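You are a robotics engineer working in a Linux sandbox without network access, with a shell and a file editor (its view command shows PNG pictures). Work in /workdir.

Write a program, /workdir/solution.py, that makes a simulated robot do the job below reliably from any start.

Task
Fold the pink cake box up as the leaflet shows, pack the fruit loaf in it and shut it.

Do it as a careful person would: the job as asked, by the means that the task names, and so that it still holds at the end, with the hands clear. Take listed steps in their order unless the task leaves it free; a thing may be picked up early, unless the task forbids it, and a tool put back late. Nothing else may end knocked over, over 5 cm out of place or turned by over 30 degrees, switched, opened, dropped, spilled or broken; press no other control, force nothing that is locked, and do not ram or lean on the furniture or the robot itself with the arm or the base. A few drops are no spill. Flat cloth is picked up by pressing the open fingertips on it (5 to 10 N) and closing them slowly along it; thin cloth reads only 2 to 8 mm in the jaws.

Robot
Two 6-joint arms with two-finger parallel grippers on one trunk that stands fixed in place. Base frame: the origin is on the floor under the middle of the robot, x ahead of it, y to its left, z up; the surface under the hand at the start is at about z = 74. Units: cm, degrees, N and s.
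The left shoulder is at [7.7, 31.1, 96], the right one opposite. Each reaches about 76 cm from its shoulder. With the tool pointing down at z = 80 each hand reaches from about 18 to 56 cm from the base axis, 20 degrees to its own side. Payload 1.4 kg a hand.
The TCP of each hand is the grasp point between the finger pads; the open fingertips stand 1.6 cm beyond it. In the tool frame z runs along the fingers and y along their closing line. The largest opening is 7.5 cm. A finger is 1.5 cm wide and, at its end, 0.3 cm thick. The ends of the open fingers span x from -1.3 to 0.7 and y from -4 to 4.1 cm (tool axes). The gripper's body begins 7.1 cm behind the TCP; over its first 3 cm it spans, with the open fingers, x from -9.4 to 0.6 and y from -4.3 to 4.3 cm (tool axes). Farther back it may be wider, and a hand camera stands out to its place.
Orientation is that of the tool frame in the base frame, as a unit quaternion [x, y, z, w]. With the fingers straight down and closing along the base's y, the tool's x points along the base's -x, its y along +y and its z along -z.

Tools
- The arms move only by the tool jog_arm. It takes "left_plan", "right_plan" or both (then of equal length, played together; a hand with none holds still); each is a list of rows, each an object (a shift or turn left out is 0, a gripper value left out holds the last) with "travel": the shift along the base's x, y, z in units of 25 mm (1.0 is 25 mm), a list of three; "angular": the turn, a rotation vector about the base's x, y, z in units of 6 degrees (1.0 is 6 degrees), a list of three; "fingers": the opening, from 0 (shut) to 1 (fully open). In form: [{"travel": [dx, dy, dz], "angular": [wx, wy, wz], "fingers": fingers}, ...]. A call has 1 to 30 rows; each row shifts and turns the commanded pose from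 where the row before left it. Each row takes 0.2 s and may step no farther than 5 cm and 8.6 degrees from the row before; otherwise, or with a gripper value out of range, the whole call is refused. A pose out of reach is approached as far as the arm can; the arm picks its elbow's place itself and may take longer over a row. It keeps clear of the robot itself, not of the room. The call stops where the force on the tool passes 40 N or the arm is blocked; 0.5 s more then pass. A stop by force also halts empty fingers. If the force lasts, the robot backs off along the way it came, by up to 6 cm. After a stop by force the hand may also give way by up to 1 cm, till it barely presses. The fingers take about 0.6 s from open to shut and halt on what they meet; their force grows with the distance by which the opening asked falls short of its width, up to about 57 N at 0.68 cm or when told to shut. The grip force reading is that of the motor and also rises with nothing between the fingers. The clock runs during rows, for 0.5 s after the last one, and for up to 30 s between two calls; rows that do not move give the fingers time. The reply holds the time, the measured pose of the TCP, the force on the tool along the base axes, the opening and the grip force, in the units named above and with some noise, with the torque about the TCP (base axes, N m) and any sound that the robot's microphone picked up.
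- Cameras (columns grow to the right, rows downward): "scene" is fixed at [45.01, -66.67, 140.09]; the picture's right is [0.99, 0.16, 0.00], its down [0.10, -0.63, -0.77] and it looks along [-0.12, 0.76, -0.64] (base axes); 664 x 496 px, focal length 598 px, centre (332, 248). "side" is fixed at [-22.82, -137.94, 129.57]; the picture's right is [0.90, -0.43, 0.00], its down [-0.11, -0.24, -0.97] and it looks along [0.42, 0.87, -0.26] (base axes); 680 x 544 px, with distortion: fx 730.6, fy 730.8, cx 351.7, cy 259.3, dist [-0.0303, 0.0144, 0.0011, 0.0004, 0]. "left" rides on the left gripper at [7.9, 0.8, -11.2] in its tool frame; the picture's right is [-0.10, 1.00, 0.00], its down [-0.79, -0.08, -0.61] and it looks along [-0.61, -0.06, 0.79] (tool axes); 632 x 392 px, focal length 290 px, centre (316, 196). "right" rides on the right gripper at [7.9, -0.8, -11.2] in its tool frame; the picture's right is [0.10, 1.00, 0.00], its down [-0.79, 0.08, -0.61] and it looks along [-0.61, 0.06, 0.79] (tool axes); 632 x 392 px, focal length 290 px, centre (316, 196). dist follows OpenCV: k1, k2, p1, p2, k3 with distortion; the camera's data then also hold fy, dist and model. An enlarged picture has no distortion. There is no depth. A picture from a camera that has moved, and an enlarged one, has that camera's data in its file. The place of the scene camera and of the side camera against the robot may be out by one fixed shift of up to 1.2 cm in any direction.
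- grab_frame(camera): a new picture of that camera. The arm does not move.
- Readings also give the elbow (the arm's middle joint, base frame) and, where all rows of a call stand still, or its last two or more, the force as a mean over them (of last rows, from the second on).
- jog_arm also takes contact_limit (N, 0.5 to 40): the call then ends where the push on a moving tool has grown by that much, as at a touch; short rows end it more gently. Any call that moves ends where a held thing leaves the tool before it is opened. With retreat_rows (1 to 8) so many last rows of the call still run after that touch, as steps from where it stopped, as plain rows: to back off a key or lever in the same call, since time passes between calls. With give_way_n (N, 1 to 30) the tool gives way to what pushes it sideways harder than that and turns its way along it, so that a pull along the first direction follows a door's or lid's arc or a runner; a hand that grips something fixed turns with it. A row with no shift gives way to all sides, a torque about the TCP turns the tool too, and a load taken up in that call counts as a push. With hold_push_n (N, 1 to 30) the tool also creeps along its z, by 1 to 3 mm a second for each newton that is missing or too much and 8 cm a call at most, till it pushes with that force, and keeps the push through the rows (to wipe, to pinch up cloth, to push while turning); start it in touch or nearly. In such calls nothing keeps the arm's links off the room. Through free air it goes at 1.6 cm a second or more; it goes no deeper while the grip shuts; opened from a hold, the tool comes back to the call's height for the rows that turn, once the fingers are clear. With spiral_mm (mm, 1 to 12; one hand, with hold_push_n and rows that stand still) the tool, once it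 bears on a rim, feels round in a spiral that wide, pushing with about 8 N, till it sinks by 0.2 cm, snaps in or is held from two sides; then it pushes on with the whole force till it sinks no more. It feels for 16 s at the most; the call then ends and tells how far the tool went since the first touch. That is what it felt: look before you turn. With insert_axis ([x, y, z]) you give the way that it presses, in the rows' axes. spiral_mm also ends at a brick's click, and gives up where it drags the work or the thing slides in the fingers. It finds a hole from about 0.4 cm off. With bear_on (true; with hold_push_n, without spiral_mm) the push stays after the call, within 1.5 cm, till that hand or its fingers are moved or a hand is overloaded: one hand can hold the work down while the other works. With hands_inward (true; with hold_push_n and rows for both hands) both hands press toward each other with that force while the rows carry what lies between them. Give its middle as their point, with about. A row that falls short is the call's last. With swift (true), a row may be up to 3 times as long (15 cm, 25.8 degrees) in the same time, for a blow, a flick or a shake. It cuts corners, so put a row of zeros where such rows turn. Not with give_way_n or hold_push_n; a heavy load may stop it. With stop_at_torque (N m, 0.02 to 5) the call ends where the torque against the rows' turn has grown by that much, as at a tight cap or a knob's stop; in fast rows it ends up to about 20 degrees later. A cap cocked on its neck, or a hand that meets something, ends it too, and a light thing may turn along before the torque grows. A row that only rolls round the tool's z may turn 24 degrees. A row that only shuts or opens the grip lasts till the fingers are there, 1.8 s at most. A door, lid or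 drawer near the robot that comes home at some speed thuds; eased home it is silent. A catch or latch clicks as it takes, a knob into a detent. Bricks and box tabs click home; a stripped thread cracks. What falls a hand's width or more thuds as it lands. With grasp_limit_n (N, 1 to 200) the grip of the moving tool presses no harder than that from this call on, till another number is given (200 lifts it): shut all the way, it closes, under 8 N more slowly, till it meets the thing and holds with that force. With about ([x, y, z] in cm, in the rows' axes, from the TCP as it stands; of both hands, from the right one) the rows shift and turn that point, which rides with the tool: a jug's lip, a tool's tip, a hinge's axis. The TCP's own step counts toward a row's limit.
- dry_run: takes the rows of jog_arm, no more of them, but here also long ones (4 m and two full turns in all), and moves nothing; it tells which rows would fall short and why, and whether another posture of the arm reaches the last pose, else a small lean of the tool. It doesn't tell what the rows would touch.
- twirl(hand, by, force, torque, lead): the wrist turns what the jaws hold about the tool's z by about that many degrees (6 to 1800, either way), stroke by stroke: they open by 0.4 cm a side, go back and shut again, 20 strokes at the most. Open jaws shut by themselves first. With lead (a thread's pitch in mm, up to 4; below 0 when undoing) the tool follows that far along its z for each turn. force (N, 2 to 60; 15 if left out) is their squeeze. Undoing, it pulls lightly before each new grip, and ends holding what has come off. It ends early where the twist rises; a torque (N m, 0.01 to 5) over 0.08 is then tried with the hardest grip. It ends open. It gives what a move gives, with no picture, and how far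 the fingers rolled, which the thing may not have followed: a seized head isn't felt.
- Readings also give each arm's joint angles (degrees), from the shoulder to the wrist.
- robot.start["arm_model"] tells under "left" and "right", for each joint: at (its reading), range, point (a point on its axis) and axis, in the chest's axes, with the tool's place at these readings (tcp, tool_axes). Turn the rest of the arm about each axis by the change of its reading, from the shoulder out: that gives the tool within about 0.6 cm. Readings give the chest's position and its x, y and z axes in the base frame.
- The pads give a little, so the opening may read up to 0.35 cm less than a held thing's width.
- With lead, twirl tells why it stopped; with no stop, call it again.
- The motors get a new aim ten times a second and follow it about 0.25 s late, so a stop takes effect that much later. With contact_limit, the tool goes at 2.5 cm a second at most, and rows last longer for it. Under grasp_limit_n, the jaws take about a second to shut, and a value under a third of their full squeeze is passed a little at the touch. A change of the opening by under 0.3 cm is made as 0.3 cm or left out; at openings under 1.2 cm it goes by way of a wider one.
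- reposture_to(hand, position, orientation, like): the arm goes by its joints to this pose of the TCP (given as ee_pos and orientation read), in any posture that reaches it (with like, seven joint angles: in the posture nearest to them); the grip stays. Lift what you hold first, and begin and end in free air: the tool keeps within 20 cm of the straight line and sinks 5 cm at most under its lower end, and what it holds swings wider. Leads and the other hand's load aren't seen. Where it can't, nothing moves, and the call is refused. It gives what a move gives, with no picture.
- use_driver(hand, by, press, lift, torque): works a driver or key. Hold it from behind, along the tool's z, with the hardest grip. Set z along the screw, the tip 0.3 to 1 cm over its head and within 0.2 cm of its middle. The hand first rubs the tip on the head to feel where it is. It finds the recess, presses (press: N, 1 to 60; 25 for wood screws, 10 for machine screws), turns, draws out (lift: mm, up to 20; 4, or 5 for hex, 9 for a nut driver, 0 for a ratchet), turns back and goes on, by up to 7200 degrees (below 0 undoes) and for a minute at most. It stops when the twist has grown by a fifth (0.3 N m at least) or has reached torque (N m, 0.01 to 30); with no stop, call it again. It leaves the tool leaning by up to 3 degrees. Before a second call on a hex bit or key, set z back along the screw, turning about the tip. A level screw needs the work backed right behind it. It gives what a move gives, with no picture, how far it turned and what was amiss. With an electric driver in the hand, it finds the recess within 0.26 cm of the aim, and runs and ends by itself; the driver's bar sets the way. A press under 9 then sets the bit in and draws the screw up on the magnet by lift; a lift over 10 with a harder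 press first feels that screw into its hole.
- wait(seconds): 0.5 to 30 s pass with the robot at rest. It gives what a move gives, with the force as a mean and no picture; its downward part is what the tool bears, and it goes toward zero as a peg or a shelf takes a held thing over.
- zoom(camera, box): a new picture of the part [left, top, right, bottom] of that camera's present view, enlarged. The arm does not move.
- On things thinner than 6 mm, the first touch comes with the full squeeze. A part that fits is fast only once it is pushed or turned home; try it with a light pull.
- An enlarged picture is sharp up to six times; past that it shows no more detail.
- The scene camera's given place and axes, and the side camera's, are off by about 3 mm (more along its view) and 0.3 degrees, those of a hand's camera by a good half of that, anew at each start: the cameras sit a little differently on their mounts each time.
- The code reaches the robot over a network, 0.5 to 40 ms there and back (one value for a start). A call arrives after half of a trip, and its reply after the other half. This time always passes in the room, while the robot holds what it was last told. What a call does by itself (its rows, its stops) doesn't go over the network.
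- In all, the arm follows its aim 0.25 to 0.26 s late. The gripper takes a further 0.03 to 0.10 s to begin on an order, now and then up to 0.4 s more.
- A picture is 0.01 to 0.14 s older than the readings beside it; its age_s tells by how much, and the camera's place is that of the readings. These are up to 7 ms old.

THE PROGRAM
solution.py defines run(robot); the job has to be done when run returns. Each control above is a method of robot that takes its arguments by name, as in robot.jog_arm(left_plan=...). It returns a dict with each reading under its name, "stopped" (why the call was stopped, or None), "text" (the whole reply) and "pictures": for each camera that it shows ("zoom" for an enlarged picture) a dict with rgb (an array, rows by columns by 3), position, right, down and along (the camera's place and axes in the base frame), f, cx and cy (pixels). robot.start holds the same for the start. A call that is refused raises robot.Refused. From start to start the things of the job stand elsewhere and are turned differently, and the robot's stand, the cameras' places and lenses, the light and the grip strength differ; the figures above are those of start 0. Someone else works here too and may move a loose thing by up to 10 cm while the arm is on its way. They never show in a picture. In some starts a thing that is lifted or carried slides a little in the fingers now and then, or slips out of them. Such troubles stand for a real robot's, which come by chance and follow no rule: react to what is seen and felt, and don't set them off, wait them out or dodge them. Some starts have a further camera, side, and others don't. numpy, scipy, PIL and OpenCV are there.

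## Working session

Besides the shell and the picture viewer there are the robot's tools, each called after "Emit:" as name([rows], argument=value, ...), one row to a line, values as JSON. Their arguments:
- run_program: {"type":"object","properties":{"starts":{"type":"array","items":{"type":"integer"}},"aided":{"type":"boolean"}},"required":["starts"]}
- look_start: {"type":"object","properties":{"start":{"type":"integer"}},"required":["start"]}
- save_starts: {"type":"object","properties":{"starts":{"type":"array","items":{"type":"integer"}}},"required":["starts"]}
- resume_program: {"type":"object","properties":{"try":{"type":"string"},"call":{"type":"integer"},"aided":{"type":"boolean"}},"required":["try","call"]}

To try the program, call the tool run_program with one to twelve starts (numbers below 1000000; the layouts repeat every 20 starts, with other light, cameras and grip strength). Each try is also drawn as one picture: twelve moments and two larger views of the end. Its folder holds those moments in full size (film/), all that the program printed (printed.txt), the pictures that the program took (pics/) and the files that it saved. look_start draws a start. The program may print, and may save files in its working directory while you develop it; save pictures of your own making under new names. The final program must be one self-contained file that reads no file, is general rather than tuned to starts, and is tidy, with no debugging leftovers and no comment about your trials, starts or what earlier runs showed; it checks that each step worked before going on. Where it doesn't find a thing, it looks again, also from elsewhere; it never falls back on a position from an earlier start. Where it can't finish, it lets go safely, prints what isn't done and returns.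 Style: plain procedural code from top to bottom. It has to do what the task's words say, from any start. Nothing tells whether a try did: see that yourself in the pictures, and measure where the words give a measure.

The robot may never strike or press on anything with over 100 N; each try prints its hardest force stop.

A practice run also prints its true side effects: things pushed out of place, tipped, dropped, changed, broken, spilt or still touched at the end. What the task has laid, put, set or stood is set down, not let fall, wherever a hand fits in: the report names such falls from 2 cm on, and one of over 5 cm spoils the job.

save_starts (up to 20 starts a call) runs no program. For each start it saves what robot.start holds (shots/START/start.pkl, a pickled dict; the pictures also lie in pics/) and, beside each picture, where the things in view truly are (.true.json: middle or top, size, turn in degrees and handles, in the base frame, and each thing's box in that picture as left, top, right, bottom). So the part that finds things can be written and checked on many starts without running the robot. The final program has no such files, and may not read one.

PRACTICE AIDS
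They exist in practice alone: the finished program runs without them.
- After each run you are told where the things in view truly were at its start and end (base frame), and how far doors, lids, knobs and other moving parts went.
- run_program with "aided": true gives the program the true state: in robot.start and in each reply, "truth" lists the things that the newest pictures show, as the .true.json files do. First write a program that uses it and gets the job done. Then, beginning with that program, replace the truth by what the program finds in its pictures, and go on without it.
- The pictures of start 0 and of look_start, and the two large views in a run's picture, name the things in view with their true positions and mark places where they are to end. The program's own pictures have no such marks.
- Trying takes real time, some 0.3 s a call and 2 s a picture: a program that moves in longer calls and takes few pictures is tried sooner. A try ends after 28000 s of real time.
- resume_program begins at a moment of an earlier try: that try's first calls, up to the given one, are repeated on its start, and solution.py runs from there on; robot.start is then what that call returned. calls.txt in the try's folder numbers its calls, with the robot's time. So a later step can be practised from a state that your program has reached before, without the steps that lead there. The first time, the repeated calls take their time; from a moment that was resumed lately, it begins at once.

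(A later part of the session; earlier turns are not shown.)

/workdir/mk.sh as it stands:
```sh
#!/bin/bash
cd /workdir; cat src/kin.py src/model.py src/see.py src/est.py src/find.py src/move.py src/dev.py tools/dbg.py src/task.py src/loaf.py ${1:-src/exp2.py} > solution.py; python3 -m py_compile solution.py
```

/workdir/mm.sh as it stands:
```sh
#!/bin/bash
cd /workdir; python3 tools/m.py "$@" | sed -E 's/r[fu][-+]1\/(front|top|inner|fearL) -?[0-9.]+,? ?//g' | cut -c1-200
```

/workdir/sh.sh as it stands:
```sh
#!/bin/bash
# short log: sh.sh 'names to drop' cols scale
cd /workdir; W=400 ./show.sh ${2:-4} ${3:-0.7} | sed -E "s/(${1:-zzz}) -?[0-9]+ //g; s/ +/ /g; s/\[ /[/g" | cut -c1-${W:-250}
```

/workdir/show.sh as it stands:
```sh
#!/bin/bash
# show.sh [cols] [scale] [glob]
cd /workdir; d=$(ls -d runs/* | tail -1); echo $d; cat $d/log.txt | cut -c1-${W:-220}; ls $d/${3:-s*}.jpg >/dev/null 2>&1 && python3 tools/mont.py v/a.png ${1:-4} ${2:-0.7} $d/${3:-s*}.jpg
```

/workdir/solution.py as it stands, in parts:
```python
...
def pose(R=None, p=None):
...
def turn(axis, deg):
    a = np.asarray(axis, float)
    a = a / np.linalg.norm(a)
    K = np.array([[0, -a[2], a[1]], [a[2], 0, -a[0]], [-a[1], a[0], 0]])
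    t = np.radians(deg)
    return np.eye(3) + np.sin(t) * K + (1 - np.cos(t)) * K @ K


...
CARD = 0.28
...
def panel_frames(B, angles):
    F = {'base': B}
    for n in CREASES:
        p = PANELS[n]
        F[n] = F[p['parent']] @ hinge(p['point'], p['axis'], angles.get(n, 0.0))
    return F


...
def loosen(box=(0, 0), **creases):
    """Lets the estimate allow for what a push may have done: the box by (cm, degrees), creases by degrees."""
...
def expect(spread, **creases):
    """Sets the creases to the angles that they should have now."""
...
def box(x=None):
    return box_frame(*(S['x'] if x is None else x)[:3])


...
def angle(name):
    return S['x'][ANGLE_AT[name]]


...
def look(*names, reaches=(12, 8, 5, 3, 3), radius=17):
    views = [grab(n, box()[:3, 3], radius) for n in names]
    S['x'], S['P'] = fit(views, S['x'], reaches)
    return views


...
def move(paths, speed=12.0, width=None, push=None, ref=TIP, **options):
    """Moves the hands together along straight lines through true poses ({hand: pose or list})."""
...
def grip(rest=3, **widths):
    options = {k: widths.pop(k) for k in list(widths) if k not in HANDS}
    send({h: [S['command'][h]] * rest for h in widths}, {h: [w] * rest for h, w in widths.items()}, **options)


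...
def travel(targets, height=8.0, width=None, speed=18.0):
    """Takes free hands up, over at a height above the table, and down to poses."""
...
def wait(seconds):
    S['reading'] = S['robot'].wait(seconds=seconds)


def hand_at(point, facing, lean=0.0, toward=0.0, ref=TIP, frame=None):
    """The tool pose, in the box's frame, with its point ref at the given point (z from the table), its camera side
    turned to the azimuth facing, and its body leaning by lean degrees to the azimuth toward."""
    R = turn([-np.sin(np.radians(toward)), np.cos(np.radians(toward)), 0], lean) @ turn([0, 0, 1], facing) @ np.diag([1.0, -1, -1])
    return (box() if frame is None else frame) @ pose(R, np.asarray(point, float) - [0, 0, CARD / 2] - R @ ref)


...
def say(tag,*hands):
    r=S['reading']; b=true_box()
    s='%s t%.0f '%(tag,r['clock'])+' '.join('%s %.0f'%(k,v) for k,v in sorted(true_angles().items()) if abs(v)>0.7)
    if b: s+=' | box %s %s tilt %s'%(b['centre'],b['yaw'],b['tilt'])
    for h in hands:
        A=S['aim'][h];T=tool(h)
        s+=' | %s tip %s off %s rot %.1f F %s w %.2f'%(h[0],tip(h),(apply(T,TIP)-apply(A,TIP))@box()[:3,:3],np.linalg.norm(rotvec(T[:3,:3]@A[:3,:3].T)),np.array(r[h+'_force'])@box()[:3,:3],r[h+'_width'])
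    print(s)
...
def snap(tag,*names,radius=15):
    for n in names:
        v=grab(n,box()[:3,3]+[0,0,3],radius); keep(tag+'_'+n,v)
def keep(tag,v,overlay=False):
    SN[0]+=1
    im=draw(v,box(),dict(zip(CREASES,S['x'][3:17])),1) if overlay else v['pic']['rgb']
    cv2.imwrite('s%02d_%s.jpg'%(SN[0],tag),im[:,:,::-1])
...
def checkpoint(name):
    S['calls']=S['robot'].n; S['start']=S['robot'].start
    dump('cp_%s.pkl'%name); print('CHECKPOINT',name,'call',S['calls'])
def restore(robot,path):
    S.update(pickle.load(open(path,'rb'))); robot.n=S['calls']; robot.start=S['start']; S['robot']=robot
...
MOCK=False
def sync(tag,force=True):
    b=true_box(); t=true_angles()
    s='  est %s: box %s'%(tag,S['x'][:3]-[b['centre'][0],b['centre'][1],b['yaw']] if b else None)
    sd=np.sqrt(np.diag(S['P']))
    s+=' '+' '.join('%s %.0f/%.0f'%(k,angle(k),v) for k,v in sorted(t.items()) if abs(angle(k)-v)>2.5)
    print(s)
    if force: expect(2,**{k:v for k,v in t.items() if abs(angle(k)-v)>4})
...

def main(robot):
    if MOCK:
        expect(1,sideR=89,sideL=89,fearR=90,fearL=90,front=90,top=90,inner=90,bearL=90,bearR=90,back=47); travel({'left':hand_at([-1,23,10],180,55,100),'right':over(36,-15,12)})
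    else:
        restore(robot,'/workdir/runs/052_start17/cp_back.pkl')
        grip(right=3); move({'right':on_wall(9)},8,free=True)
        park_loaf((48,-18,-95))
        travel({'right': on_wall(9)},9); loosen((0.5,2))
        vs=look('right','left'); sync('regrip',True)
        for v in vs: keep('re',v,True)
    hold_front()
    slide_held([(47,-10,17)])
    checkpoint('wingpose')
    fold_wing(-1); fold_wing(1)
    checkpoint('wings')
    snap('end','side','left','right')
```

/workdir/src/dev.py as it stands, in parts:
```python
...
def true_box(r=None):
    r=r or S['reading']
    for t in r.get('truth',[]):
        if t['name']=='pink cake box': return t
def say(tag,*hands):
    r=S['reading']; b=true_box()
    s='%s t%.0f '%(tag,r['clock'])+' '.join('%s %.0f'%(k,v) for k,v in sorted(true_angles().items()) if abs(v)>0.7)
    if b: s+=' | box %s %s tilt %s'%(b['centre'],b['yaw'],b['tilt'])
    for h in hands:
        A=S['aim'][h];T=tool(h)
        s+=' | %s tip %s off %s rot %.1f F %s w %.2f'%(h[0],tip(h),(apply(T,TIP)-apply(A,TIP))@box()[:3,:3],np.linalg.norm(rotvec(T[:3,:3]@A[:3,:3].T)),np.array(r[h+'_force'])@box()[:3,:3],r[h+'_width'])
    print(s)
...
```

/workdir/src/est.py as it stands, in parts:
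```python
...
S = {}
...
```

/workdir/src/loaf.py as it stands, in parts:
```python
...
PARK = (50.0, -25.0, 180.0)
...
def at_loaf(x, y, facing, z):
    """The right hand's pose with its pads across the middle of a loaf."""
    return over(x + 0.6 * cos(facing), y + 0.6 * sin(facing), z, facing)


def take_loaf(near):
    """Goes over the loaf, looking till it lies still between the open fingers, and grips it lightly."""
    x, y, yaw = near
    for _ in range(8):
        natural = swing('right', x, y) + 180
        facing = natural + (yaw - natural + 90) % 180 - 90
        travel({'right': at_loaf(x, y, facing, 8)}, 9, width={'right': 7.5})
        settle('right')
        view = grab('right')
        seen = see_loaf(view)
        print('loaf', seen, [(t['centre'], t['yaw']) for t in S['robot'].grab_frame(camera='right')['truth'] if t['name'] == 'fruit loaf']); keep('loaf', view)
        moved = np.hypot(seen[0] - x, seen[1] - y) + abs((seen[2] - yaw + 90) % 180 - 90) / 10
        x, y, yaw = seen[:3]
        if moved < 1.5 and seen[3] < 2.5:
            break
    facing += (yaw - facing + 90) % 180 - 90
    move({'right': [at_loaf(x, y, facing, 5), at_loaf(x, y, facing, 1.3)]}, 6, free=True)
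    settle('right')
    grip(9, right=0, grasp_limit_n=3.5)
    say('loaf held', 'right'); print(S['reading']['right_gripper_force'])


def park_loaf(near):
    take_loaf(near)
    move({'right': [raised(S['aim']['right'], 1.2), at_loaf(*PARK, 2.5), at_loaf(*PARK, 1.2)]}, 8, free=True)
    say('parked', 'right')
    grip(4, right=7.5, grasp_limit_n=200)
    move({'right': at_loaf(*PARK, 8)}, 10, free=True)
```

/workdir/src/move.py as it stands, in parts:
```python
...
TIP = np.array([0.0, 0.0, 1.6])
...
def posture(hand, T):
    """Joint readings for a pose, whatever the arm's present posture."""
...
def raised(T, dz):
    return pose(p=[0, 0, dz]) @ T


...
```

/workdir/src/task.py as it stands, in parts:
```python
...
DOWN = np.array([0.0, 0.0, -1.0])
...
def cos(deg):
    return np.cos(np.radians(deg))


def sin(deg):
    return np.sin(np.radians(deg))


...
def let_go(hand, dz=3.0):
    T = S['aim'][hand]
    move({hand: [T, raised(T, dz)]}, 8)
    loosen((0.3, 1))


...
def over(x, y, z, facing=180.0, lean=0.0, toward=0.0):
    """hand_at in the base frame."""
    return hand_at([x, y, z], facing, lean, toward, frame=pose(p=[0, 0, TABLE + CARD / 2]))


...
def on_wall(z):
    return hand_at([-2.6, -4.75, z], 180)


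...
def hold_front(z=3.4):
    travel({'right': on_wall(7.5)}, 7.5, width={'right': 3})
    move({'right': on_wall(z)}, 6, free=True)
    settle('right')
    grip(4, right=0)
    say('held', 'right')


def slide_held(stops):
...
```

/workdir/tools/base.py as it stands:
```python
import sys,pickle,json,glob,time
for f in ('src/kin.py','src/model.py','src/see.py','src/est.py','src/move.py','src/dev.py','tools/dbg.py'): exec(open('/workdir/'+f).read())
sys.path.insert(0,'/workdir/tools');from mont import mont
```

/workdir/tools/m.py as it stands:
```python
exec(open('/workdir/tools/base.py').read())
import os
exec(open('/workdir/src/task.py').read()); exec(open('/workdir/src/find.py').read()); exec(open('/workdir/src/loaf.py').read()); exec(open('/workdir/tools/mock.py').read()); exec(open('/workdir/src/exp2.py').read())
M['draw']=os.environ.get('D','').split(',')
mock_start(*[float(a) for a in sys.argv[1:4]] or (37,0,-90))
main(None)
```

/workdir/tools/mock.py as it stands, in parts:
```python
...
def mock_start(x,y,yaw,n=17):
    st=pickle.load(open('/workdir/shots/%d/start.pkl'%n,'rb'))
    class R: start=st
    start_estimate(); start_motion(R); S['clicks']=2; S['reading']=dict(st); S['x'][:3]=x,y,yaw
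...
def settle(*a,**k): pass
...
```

```bash
cd /workdir && ./sh.sh 'fear.|side.|front|top|inner' 4 0.7
```

```text
runs/053_start17
loaf (48.48511505126953, -18.63555335998535, 80.8846435546875, 1.2612472534179684) [([48.4, -18.2, 75.5], -99.0)]
loaf held t413 back 46 bearL 102 bearR 95 flap 1 wingR 1 | box [41.9, -4.3, 74.2] -3.0 tilt 0 | r tip [7.19 -15.14 1.23] off [-0.08 -0.19 -0.07] rot 0.6 F [-6.18 -2.11 -0.6 ] w 4.42
5.4
parked t417 back 46 bearL 102 bearR 95 flap 1 wingR 1 | box [41.9, -4.3, 74.2] -3.0 tilt 0 | r tip [8.82 -20.56 2.01] off [0.17 0.08 0.81] rot 1.1 F [2.59 0.17 7.3 ] w 4.05
 est regrip: box [0.04 0.07 0.01] bearL 90/102 bearR 90/95
held t429 back 45 bearL 102 bearR 95 flap 1 wingR 1 | box [41.9, -4.1, 74.2] -3.0 tilt 0 | r tip [-2.6 -4.84 3.38] off [0. -0.09 -0.02] rot 0.3 F [-0.22 0.39 3.7 ] w 0.88
CHECKPOINT wingpose call 237
before t441 back 45 bearL 102 bearR 95 flap 1 wingR 1 | box [47.0, -9.9, 74.2] 17.0 tilt 0 | l tip [-10.54 16.97 13.18] off [-0.09 0.03 -0.37] rot 1.0 F [0.54 1.09 2.3 ] w 4.99
round t443 back 45 bearL 102 bearR 95 flap 1 wingR 1 | box [47.0, -9.9, 74.2] 17.0 tilt 0 | l tip [-10.6 12.31 8.31] off [-0.15 -0.02 -0.39] rot 0.5 F [-1.32 3.54 1.3 ] w 4.99
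gripped t444 back 47 bearL 102 bearR 95 flap 1 wingL 12 wingR 1 | box [47.0, -9.9, 74.2] 17.0 tilt 0 | l tip [-10.52 12.09 8.55] off [-0.07 -0.25 -0.14] rot 0.2 F [-1.14 3.8 0.8 ] w 0.19
rolled t450 back 45 bearL 102 bearR 95 flap -15 wingL 154 wingR 1 | box [46.7, -10.1, 74.2] 17.0 tilt 0 | l tip [-4.12 12. 9.02] off [0.04 -0.29 0.26] rot 2.7 F [-0.32 -0.01 2.3 ] w 0.19
wingL t465 back 43 bearL 102 bearR 95 flap -4 wingL 92 wingR 1 | box [46.8, -10.1, 74.2] 17.0 tilt 0 | l tip [-7.51 16.39 15.47] off [-0.4 0.12 -0.2 ] rot 0.9 F [3.05 -4.38 -1. ] w 3.01
before t471 back 43 bearL 102 bearR 95 flap -4 wingL 92 wingR 1 | box [46.8, -10.1, 74.2] 17.0 tilt 0 | l tip [10.24 17.03 13.82] off [-0.2 0.08 0.27] rot 0.4 F [-0.03 -0.1 2.3 ] w 4.99
round t473 back 43 bearL 102 bearR 95 flap -4 wingR 1 | box [46.8, -10.1, 74.2] 17.0 tilt 0 | l tip [10.42 12.27 9.11] off [-0.02 -0.06 0.42] rot 0.4 F [-6.21 3.99 1.3 ] w 4.99
gripped t475 back 48 bearL 102 bearR 95 flap -4 lid -2 wingR 12 | box [46.8, -10.2, 74.2] 17.0 tilt 0 | l tip [10.54 12.26 9.13] off [0.09 -0.07 0.43] rot 0.4 F [-6.38 5.82 1.5 ] w 0.19
rolled t481 back 40 bearL 102 flap -15 lid 6 wingL 92 wingR 156 | box [46.9, -10.3, 74.2] 17.0 tilt 0 | l tip [4.02 12.24 8.96] off [-0.14 -0.05 0.19] rot 1.9 F [3.11 -1.47 2. ] w 0.19
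wingR t496 back 44 bearL 102 bearR 95 flap -5 wingR 93 | box [47.1, -10.4, 74.2] 18.0 tilt 0 | l tip [7.13 16. 15.44] off [0.02 -0.28 -0.23] rot 0.3 F [4.2 -3.69 -0.8 ] w 3.01
CHECKPOINT wings call 261
```

View /workdir/v/a.png

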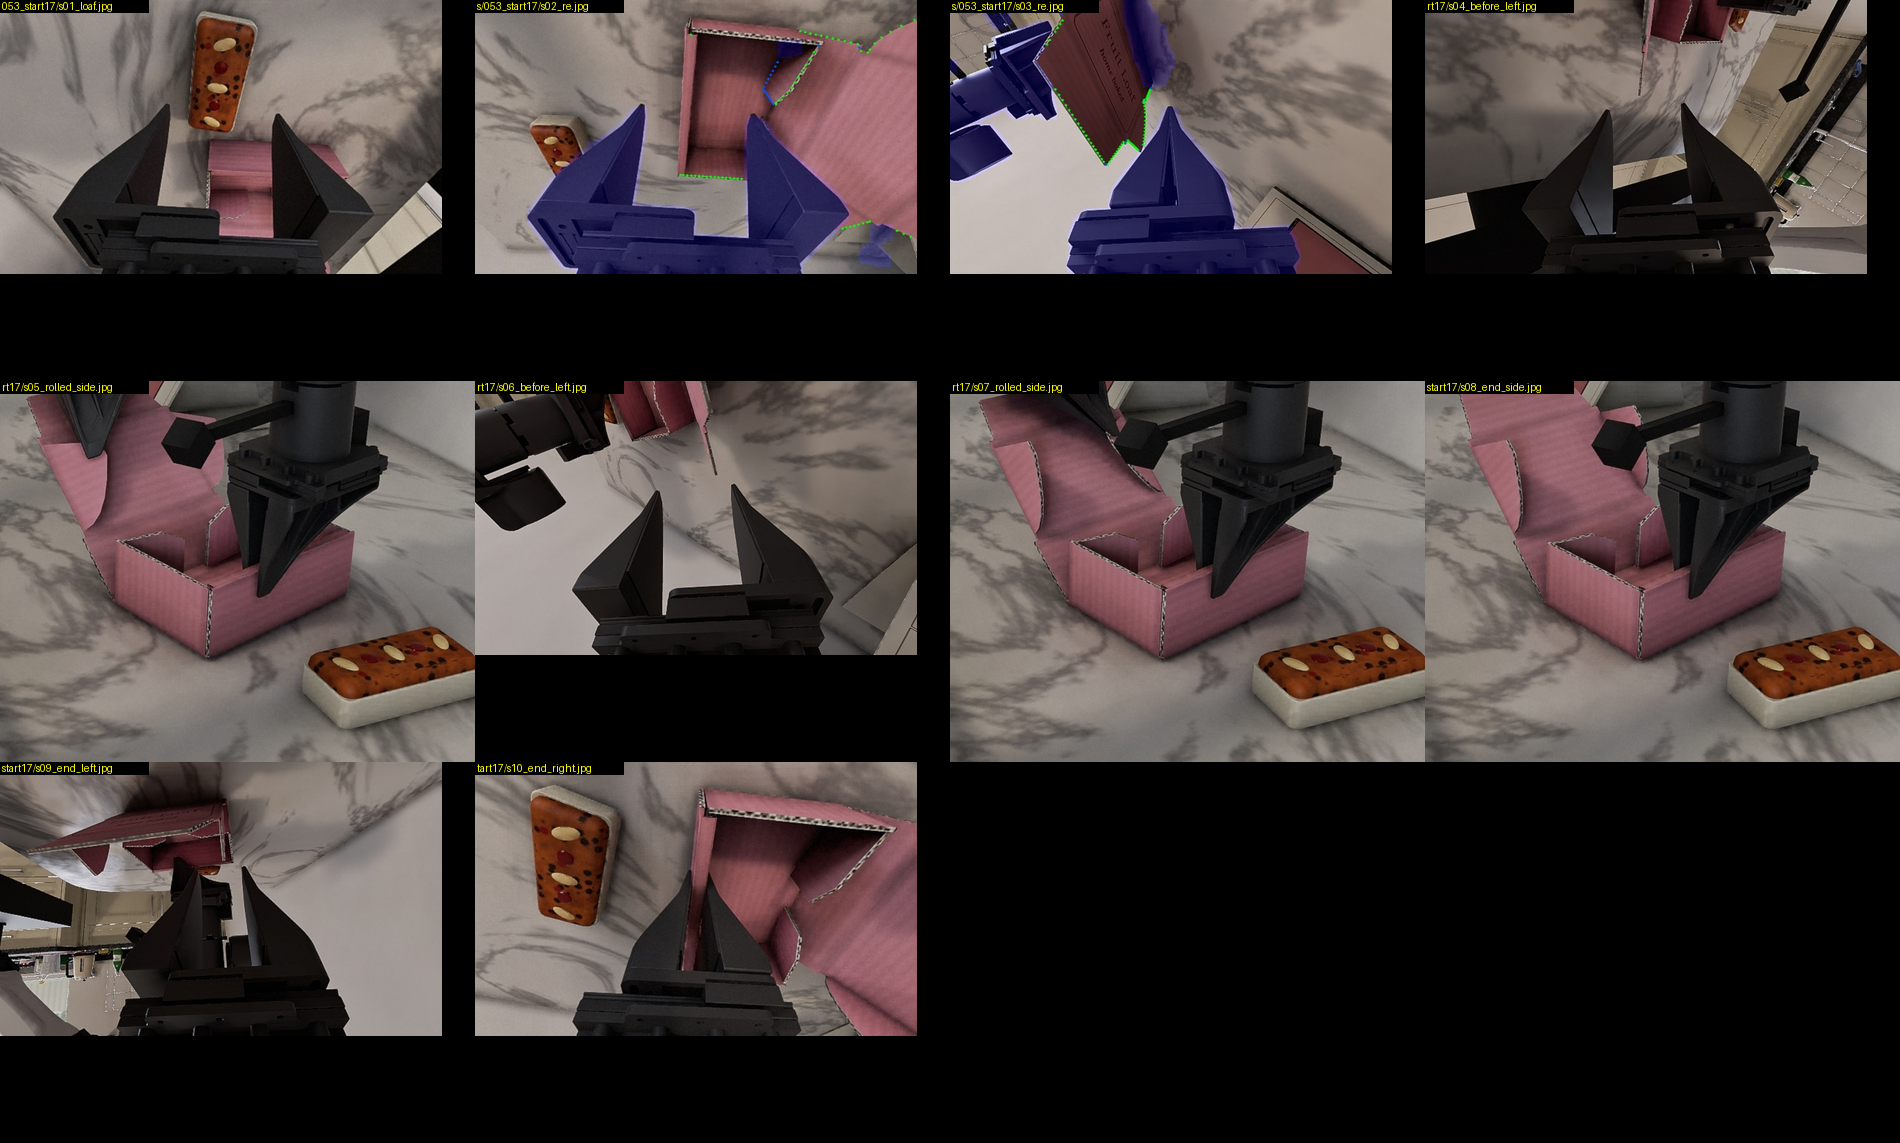

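```bash
cd /workdir
python3 - <<'E'
s=open('/workdir/src/exp2.py').read()
wing=s[:s.index('def main')]
old=open('/workdir/runs/052_start17/solution.py').read()
back=old[old.index('def tilted'):old.rindex('def main')]
open('/workdir/src/task.py','a').write('\n\n'+back+'\n'+wing)
E
cat > src/exp2.py <<'E'
def flap_pose(angles, r=1.3):
    F = panel_frames(box(), angles)['flap']
    return hand_at([-2, 0, r + CARD / 2], 180, frame=F @ pose(turn([1, 0, 0], -90), [0, 19.8, 0]))

def leave_front():
    grip(right=3)
    move({'right': [on_wall(8), hand_at([-2.6, -17, 12], 180)]}, 12, free=True)

def fold_flap(last=108):
    now = dict(back=angle('back'), lid=angle('lid'))
    travel({'left': flap_pose({**now, 'flap': 0}, 6.5)}, 18, width={'left': 4})
    say('before', 'left'); snap('before', 'left')
    move({'left': flap_pose({**now, 'flap': 0})}, 6, free=True)
    grip(4, left=0, slips=2)
    say('gripped', 'left')
    leave_front()
    path = [flap_pose(dict(back=b, flap=a)) for b, a in np.linspace((now['back'], 0), (28, last), 10)[1:]]
    move({'left': path}, 6)
    expect(3, flap=last, back=28); say('rolled', 'left'); snap('rolled', 'side')
    wait(8)
    move({'left': [flap_pose(dict(back=b, flap=a)) for b, a in np.linspace((28, last), (now['back'], 0.6 * last), 5)[1:]]}, 6)
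    grip(3, left=3)
    move({'left': flap_pose({**now, 'flap': 0.6 * last}, 7)}, 8, free=True)
    expect(5, flap=0.6 * last, **now); loosen((1, 3)); say('flap', 'left')

def main(robot):
    if MOCK:
        expect(1,sideR=89,sideL=89,fearR=90,fearL=90,front=90,top=90,inner=90,bearL=90,bearR=90,back=45,wingL=92,wingR=92); travel({'left':hand_at([7,16,16],180,45,100),'right':over(36,-15,12)}); hold_front()
    else:
        restore(robot,'/workdir/runs/053_start17/cp_wings.pkl')
    move({'left': hand_at([0, 26, 22], 180, 45, 100)}, free=True)
    slide_held([(42,-4,-8)])
    fold_flap()
    travel({'left': hand_at([3, 21, 20], 170, 25, 120), 'right': on_wall(10)}, 18, width={'left': 0, 'right': 7.5})
    vs=look('right','left'); sync('after',True)
    for v in vs: keep('re',v,True)
    checkpoint('flap')
    snap('end','side')
E
D=rolled ./mm.sh 47 -10 17
```

```text
held         t8  | 
before       t17  | 
gripped      t19  | lf-1/flap -0.1, Traceback (most recent call last):
  File "/workdir/tools/m.py", line 6, in <module>
    main(None)
    ~~~~^^^^^^
  File "<string>", line 33, in main
  File "<string>", line 18, in fold_flap
  File "<string>", line 127, in move
Failed: the left hand does not reach [42.3 12.3 83.8]
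```

```bash
cd /workdir && cat > /tmp/a.py <<'E'
exec(open('/workdir/tools/opt.py').read()); exec(open('/workdir/src/exp2.py').read())
mock_start(40,-4,0)
for p in ((42,-4,-8),(38,-4,-8),(42,-4,-20),(38,-3,-20),(38,-3,-30),(42,-2,-30),(36,-4,-15)):
  for b in (20,30,45):
    S['x'][:3]=p
    out=[]
    for a in (0,60,90,100,110,120):
        q=posture('left',flap_pose(dict(back=np.interp(a,[0,100],[45,b]),flap=a)))
        out.append('-' if q is None else str(q.round().astype(int)[2:]))
    print(p,b,*out)
print(S['arm']['left']['range'].T)
E
python3 /tmp/a.py
```

```text
(42, -4, -8) 20 [85 54 45 -1] [77 60 90 14] [ 67  69 111  24] [ 61  74 117  28] - -
(42, -4, -8) 30 [85 54 45 -1] [71 66 96 18] [ 53  83 118  30] - - -
(42, -4, -8) 45 [85 54 45 -1] [ 59  77 104  24] - - - -
(38, -4, -8) 20 [99 47 45  0] [91 55 90 16] [ 81  64 110  27] [ 76  69 116  31] [ 67  78 124  38] -
(38, -4, -8) 30 [99 47 45  0] [85 60 96 20] [ 69  76 117  33] [ 62  84 123  39] - -
(38, -4, -8) 45 [99 47 45  0] [ 75  71 103  27] - - - -
(42, -4, -20) 20 [ 49  81  46 -16] [60 68 90  2] [ 57  69 112  11] [ 54  71 119  14] [ 46  78 128  20] -
(42, -4, -20) 30 [ 49  81  46 -16] [56 71 96  6] [ 47  79 120  17] - - -
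(42, -4, -20) 45 [ 49  81  46 -16] [ 48  79 105  11] - - - -
(38, -3, -20) 20 [ 71  71  46 -17] [78 60 90  3] [ 76  61 112  12] [ 74  63 119  16] [ 68  69 128  22] [ 60  78 136  30]
(38, -3, -20) 30 [ 71  71  46 -17] [76 63 96  7] [ 69  70 120  19] [ 64  75 128  24] [ 56  84 135  31] -
(38, -3, -20) 45 [ 71  71  46 -17] [ 69  70 105  13] - - - -
(38, -3, -30) 20 - [65 65 90 -6] [ 69  60 112   2] [ 69  60 120   5] [ 67  62 130  10] [ 62  67 139  16]
(38, -3, -30) 30 - [64 67 96 -3] [ 66  66 121   7] [ 64  68 129  12] [ 59  73 139  18] [ 51  82 147  27]
(38, -3, -30) 45 - [ 62  70 105   3] [ 54  80 134  18] - - -
(42, -2, -30) 20 - [44 75 90 -9] [ 55  66 112  -2] [ 56  64 120   1] [ 54  65 130   5] [ 50  69 140  10]
(42, -2, -30) 30 - [45 75 96 -6] [ 52  70 121   3] [ 51  71 130   7] [ 47  75 139  12] [ 37  84 149  20]
(42, -2, -30) 45 - [ 44  78 105  -1] [ 40  83 134  13] - - -
(36, -4, -15) 20 [91 56 45 -9] [90 55 90 10] [ 83  61 111  20] [ 79  64 118  25] [ 72  72 126  31] [ 62  83 133  39]
(36, -4, -15) 30 [91 56 45 -9] [85 60 96 14] [ 74  72 119  27] [ 68  78 125  33] - -
(36, -4, -15) 45 [91 56 45 -9] [ 77  69 104  21] - - - -
[[-148.  -88.    2.  -88.    2. -118.]
 [ 173.  118.  175.   88.  178.  118.]]
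```

```bash
cd /workdir && sed -i 's/slide_held(\[(42,-4,-8)\])/slide_held([(38,-3,-20)])/; s/(28, last)/(24, last)/g; s/back=28/back=24/' src/exp2.py && ./mm.sh 47 -10 17 && ./mk.sh
```

```text
held         t8  | Traceback (most recent call last):
  File "/workdir/tools/m.py", line 6, in <module>
    main(None)
    ~~~~^^^^^^
  File "<string>", line 33, in main
  File "<string>", line 11, in fold_flap
  File "<string>", line 181, in travel
Failed: the left hand does not reach [43.4 17.6 93.1]
```

```bash
cd /workdir && python3 - <<'E'
s=open('src/exp2.py').read()
s=s.replace("hand_at([-2, 0, r + CARD / 2], 180, frame","hand_at([-1, 0, r + CARD / 2], 180, 12, 180, frame")
s=s.replace("flap_pose({**now, 'flap': 0}, 6.5)","flap_pose({**now, 'flap': 8}, 6.5)").replace("flap_pose({**now, 'flap': 0})","flap_pose({**now, 'flap': 8})").replace("(now['back'], 0)","(now['back'], 8)")
s=s.replace("[(38,-3,-20)]","[(39,-3,-15)]")
open('src/exp2.py','w').write(s)
E
./mm.sh 47 -10 17 && ./mk.sh
```

```text
held         t8  | 
before       t17  | 
gripped      t19  | lf+1/flap -0.6, 
rolled       t26  | lf-1/flap -0.1
flap         t38  | 
```

Emit:
resume_program(try="053_start17", call=261, aided=true)

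```text
start 17: the program ran to its end; ended at 539 s after 25 calls; force stops 0; side effects: none; picture: runs/054_start17/film.png
truly, at the start (base frame, cm): pink cake box middle [37.4, 1.9, 74.1], turned -100.0 degrees; fruit loaf middle [40.1, -21.6, 75.5], turned -105.0 degrees; pink cake box inside top [37.5, 1.9, 74.3], turned -100.0 degrees; pink cake box right side middle [35.6, -8.2, 74.1], turned to -0.0 degrees (shut 90.0, open 0.0); pink cake box right back ear middle [43.2, -9.6, 74.1], turned to 0.0 degrees (shut 90.0, open 0.0); pink cake box right front ear middle [27.9, -6.8, 74.1], turned to -0.0 degrees (shut 90.0, open 0.0); pink cake box right lid wing middle [50.9, -9.6, 74.1], turned to 0.0 degrees (shut 90.0, open 0.0); cake box leaflet middle [65.9, 44.6, 87.3], turned -92.0 degrees; pink cake box back wall middle [45.1, 0.5, 74.1], turned to -0.0 degrees (shut 90.0, open 0.0); pink cake box front wall middle [29.7, 3.3, 74.1], turned to -0.0 degrees (shut 90.0, open 0.0); pink cake box lid middle [52.3, -0.7, 74.1], turned to -0.0 degrees (shut 90.0, open 0.0); pink cake box wall top middle [26.7, 3.8, 74.1], turned to -0.0 degrees (shut 90.0, open 0.0); pink cake box inner wall middle [23.8, 4.4, 74.1], turned to -0.0 degrees (shut 90.0, open 0.0); pink cake box lid flap middle [59.0, -1.9, 74.1], turned to -0.0 degrees (shut 90.0, open 0.0); pink cake box left front ear middle [31.6, 13.4, 74.1], turned to -0.0 degrees (shut 90.0, open 0.0); pink cake box left side middle [39.2, 12.1, 74.1], turned to -0.0 degrees (shut 90.0, open 0.0)
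truly, at the end (base frame, cm): pink cake box middle [39.0, -3.4, 74.2], turned -14.0 degrees; fruit loaf middle [50.2, -25.0, 75.5], turned -180.0 degrees; pink cake box inside top [39.0, -3.3, 74.3], turned -14.0 degrees; pink cake box wall top middle [37.8, -8.1, 79.5], turned to 89.8 degrees (shut 90.0, open 0.0); pink cake box left front ear middle [33.2, -6.9, 76.8], turned to 89.6 degrees (shut 90.0, open 0.0); pink cake box inner wall middle [37.9, -7.8, 76.8], turned to 89.4 degrees (shut 90.0, open 0.0); pink cake box front wall middle [37.7, -8.5, 76.8], turned to 89.5 degrees (shut 90.0, open 0.0); pink cake box left side middle [31.6, -1.5, 76.8], turned to 89.4 degrees (shut 90.0, open 0.0); pink cake box right front ear middle [42.4, -9.3, 76.8], turned to 89.6 degrees (shut 90.0, open 0.0); pink cake box lid flap middle [42.8, 11.2, 86.4], turned to 61.7 degrees (shut 90.0, open 0.0); pink cake box left back ear middle [35.4, 1.8, 76.8], turned to 102.1 degrees (shut 90.0, open 0.0); pink cake box right side middle [46.4, -5.3, 76.8], turned to 89.4 degrees (shut 90.0, open 0.0); pink cake box right back ear middle [44.7, -0.2, 76.8], turned to 94.6 degrees (shut 90.0, open 0.0); pink cake box back wall middle [40.8, 3.4, 76.0], turned to 43.2 degrees (shut 90.0, open 0.0); pink cake box left lid wing middle [34.9, 9.3, 82.5], turned to 91.9 degrees (shut 90.0, open 0.0); pink cake box right lid wing middle [48.7, 5.7, 82.5], turned to 92.9 degrees (shut 90.0, open 0.0)
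truly, parts that move: pink cake box right side turns from 90 (shut) to 0 (open) degrees: -0 at the start, -0 to 89.4 on the way, 89.4 at the end; pink cake box right back ear turns from 90 (shut) to 0 (open) degrees: 0 at the start, 0 to 95 on the way, 94.6 at the end; pink cake box right front ear turns from 90 (shut) to 0 (open) degrees: -0 at the start, -0 to 89.6 on the way, 89.6 at the end; pink cake box right lid wing turns from 90 (shut) to 0 (open) degrees: 0 at the start, 0 to 156.4 on the way, 92.9 at the end; pink cake box back wall turns from 90 (shut) to 0 (open) degrees: -0 at the start, -0 to 49.1 on the way, 43.2 at the end; pink cake box front wall turns from 90 (shut) to 0 (open) degrees: -0 at the start, -0 to 90.3 on the way, 89.5 at the end; pink cake box lid turns from 90 (shut) to 0 (open) degrees: -0 at the start, -2.4 to 5.9 on the way, 0.8 at the end; pink cake box wall top turns from 90 (shut) to 0 (open) degrees: -0 at the start, -0 to 92 on the way, 89.8 at the end
```

```bash
cd /workdir && ./sh.sh 'fear.|side.|front|top|inner' 3 0.7
```

```text
runs/054_start17
before t508 back 44 bearL 102 bearR 95 flap -1 wingL 92 wingR 93 | box [38.9, -2.9, 74.2] -15.0 tilt 0 | l tip [-1.07 18.91 16.16] off [-0.07 -0.11 0.11] rot 0.3 F [-0.52 0.38 0.9 ] w 4.03
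gripped t512 back 47 bearL 102 bearR 95 flap 6 lid 1 wingL 92 wingR 93 | box [38.9, -2.9, 74.1] -15.0 tilt 0 | l tip [-0.87 15.7 11.98] off [0.13 -0.3 0.16] rot 0.3 F [-2.32 2.07 3.7 ] w 0.21
rolled t520 back 42 bearL 102 bearR 95 flap 106 lid 4 wingL 92 wingR 93 | box [39.1, -3.1, 76.0] -15.0 tilt 21 | l tip [-0.97 17.34 7.09] off [0.03 -0.33 0.02] rot 0.8 F [-5.41 3.21 1.3 ] w 0.19
flap t534 back 43 bearL 102 bearR 95 flap 62 lid 1 wingL 92 wingR 93 | box [39.0, -3.4, 74.2] -14.0 tilt 0 | l tip [-1.08 12.74 17.13] off [-0.08 0.04 -0.16] rot 0.6 F [-5.48 2.67 -0.6 ] w 3.01
 est after: box [0.03 0.08 -0.31] 
CHECKPOINT flap call 285
```

View /workdir/v/a.png

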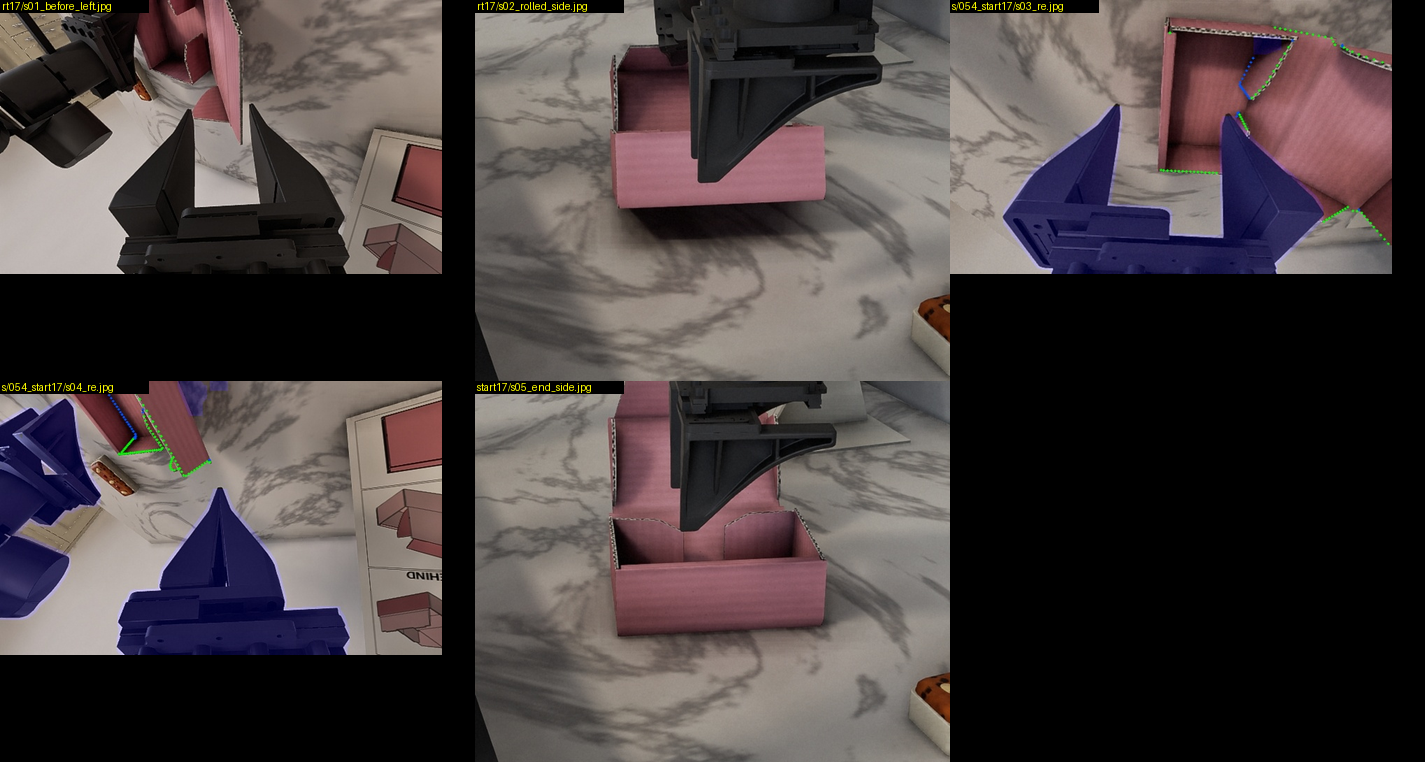

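```bash
cd /workdir
python3 - <<'E'
s=open('/workdir/src/exp2.py').read()
open('/workdir/src/task.py','a').write('\n'+s[:s.index('def main')])
s=open('/workdir/src/dev.py').read()
s=s.replace("    for h in hands:\n        A=S['aim']","    for t in r.get('truth',[]):\n        if t['name']=='fruit loaf' and 'loaf' in tag: s+=' | loaf %s %s tilt %s'%(t['centre'],t['yaw'],t['tilt'])\n    for h in hands:\n        A=S['aim']")
open('/workdir/src/dev.py','w').write(s)
s=open('/workdir/src/loaf.py').read()
s=s.replace("at_loaf(x, y, facing, 1.3)","at_loaf(x, y, facing, 0.8)").replace("at_loaf(*PARK, 2.5), at_loaf(*PARK, 1.2)","at_loaf(*PARK, 2.0), at_loaf(*PARK, 0.9)")
s+='''

def pack_loaf():
    take_loaf(PARK)
    spot = lambda z: hand_at([-0.6, 0.2, z], 180)
    move({'right': [raised(S['aim']['right'], 7), spot(7.8)]}, 10, free=True)
    settle('right')
    say('loaf over', 'right'); snap('over', 'side', 'right')
    move({'right': spot(1.2)}, 5, free=True)
    say('loaf down', 'right')
    grip(4, right=5.7, grasp_limit_n=200)
    say('loaf free', 'right')
    move({'right': spot(9)}, 6, free=True)
    say('loaf in', 'right'); snap('in', 'side', 'right')
'''
open('/workdir/src/loaf.py','w').write(s)
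E
cat > src/exp2.py <<'E'
def lid_pose(lid, s, angle, width):
    """The left hand with its outer fingertip on the lid, s from the hinge, and at an angle to the lid.
    The lid's own angle is reckoned from lying flat open."""
    F = panel_frames(box(), dict(back=min(lid, 90), lid=max(lid - 90, 0)))['lid']
    return hand_at([-0.8, 10.46 + s, 0], 180, 90 + angle, 90, TIP + [0, width / 2, 0], F)

def pinch(lid, flap, s, r):
    along, across = 9.34 - s + r * cos(flap) + 0.14, r * sin(flap) + 0.14
    width = np.hypot(along, across)
    return lid_pose(lid, s, np.degrees(np.arctan2(along, across)), width), width

def shut_lid():
    L = angle('back') + angle('lid')
    travel({'left': lid_pose(L - 5, 12, 3, 7)}, 14, width={'left': 7})
    say('before', 'left'); snap('before', 'left')
    hold_front()
    move({'left': [lid_pose(L - 5, 6.7, 3, 7), lid_pose(60, 6.7, 25, 7), lid_pose(72, 6.7, 42, 7)]}, 8, free=True)
    expect(3, back=70); say('raised', 'left')
    force = box()[:3, :3] @ [0, -1.5, -5]
    for k, (lid, flap, s, r) in enumerate(((80, 68, 6.7, 3.6), (100, 80, 6.1, 3.4), (120, 95, 5.6, 3.3), (135, 108, 5.4, 3.2), (148, 114, 5.3, 3.2), (159, 114, 5.3, 3.0))):
        T, width = pinch(lid, flap, s, r)
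        move({'left': T}, 4, width={'left': width}, push={'left': force}, slips=3)
        expect(3, back=min(lid, 90), lid=max(lid - 90, 0), flap=flap); say('pinch%d' % lid, 'left'); snap('p%d' % lid, 'side')
        if k == 0:
            leave_front()
            say('left alone', 'left')
    move({'left': lid_pose(161, 5.3, 71, 7.5)}, 4, width={'left': 7.5}, push={'left': 7 * DOWN}, slips=3)
    expect(3, lid=71, flap=100); say('opened', 'left'); snap('opened', 'side')
    move({'left': [lid_pose(170, 5.3, 80, 7.5), lid_pose(181, 5.3, 91, 7.5)]}, 3, push={'left': 14 * DOWN}, slips=3)
    expect(3, lid=90, flap=90); say('down', 'left'); snap('down', 'side')
    wait(8)
    let_go('left', 5)
    say('shut', 'left'); snap('shut', 'side')

def main(robot):
    if MOCK:
        expect(1,sideR=89,sideL=89,fearR=90,fearL=90,front=90,top=90,inner=90,bearL=90,bearR=90,back=43,wingL=92,wingR=92,flap=62); travel({'left':hand_at([3, 21, 20], 170, 25, 120),'right':over(36,-15,12)})
    else:
        restore(robot,'/workdir/runs/054_start17/cp_flap.pkl')
        pack_loaf()
        checkpoint('packed')
    shut_lid()
E
D=pinch80,pinch148,opened ./mm.sh 39 -3.4 -14
```

```text
before       t7  | 
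held         t11  | 
raised       t14  | lf+1/lid -0.1, 
pinch80      t15 arms 4.9 rwrist/hand; | lf+1/lid 0.0, lf-1/flap 0.0, 
left alone   t17  | lf+1/lid 0.0, lf-1/flap 0.0
pinch100     t19  | lf+1/lid 0.1, lf-1/flap 0.1
pinch120     t21  | lf+1/lid 0.0, lf-1/flap 0.0
pinch135     t22 arms 4.7 lwrist/wrist; Carms 4.6 lwrist/wrist; | lf+1/lid 0.0, lf-1/flap 0.0Traceback (most recent call last):
  File "/workdir/tools/m.py", line 6, in <module>
    main(None)
    ~~~~^^^^^^
  File "<string>", line 42, in main
  File "<string>", line 22, in shut_lid
  File "<string>", line 127, in move
Failed: the left hand does not reach [37.8 -4.9 83.4]
```

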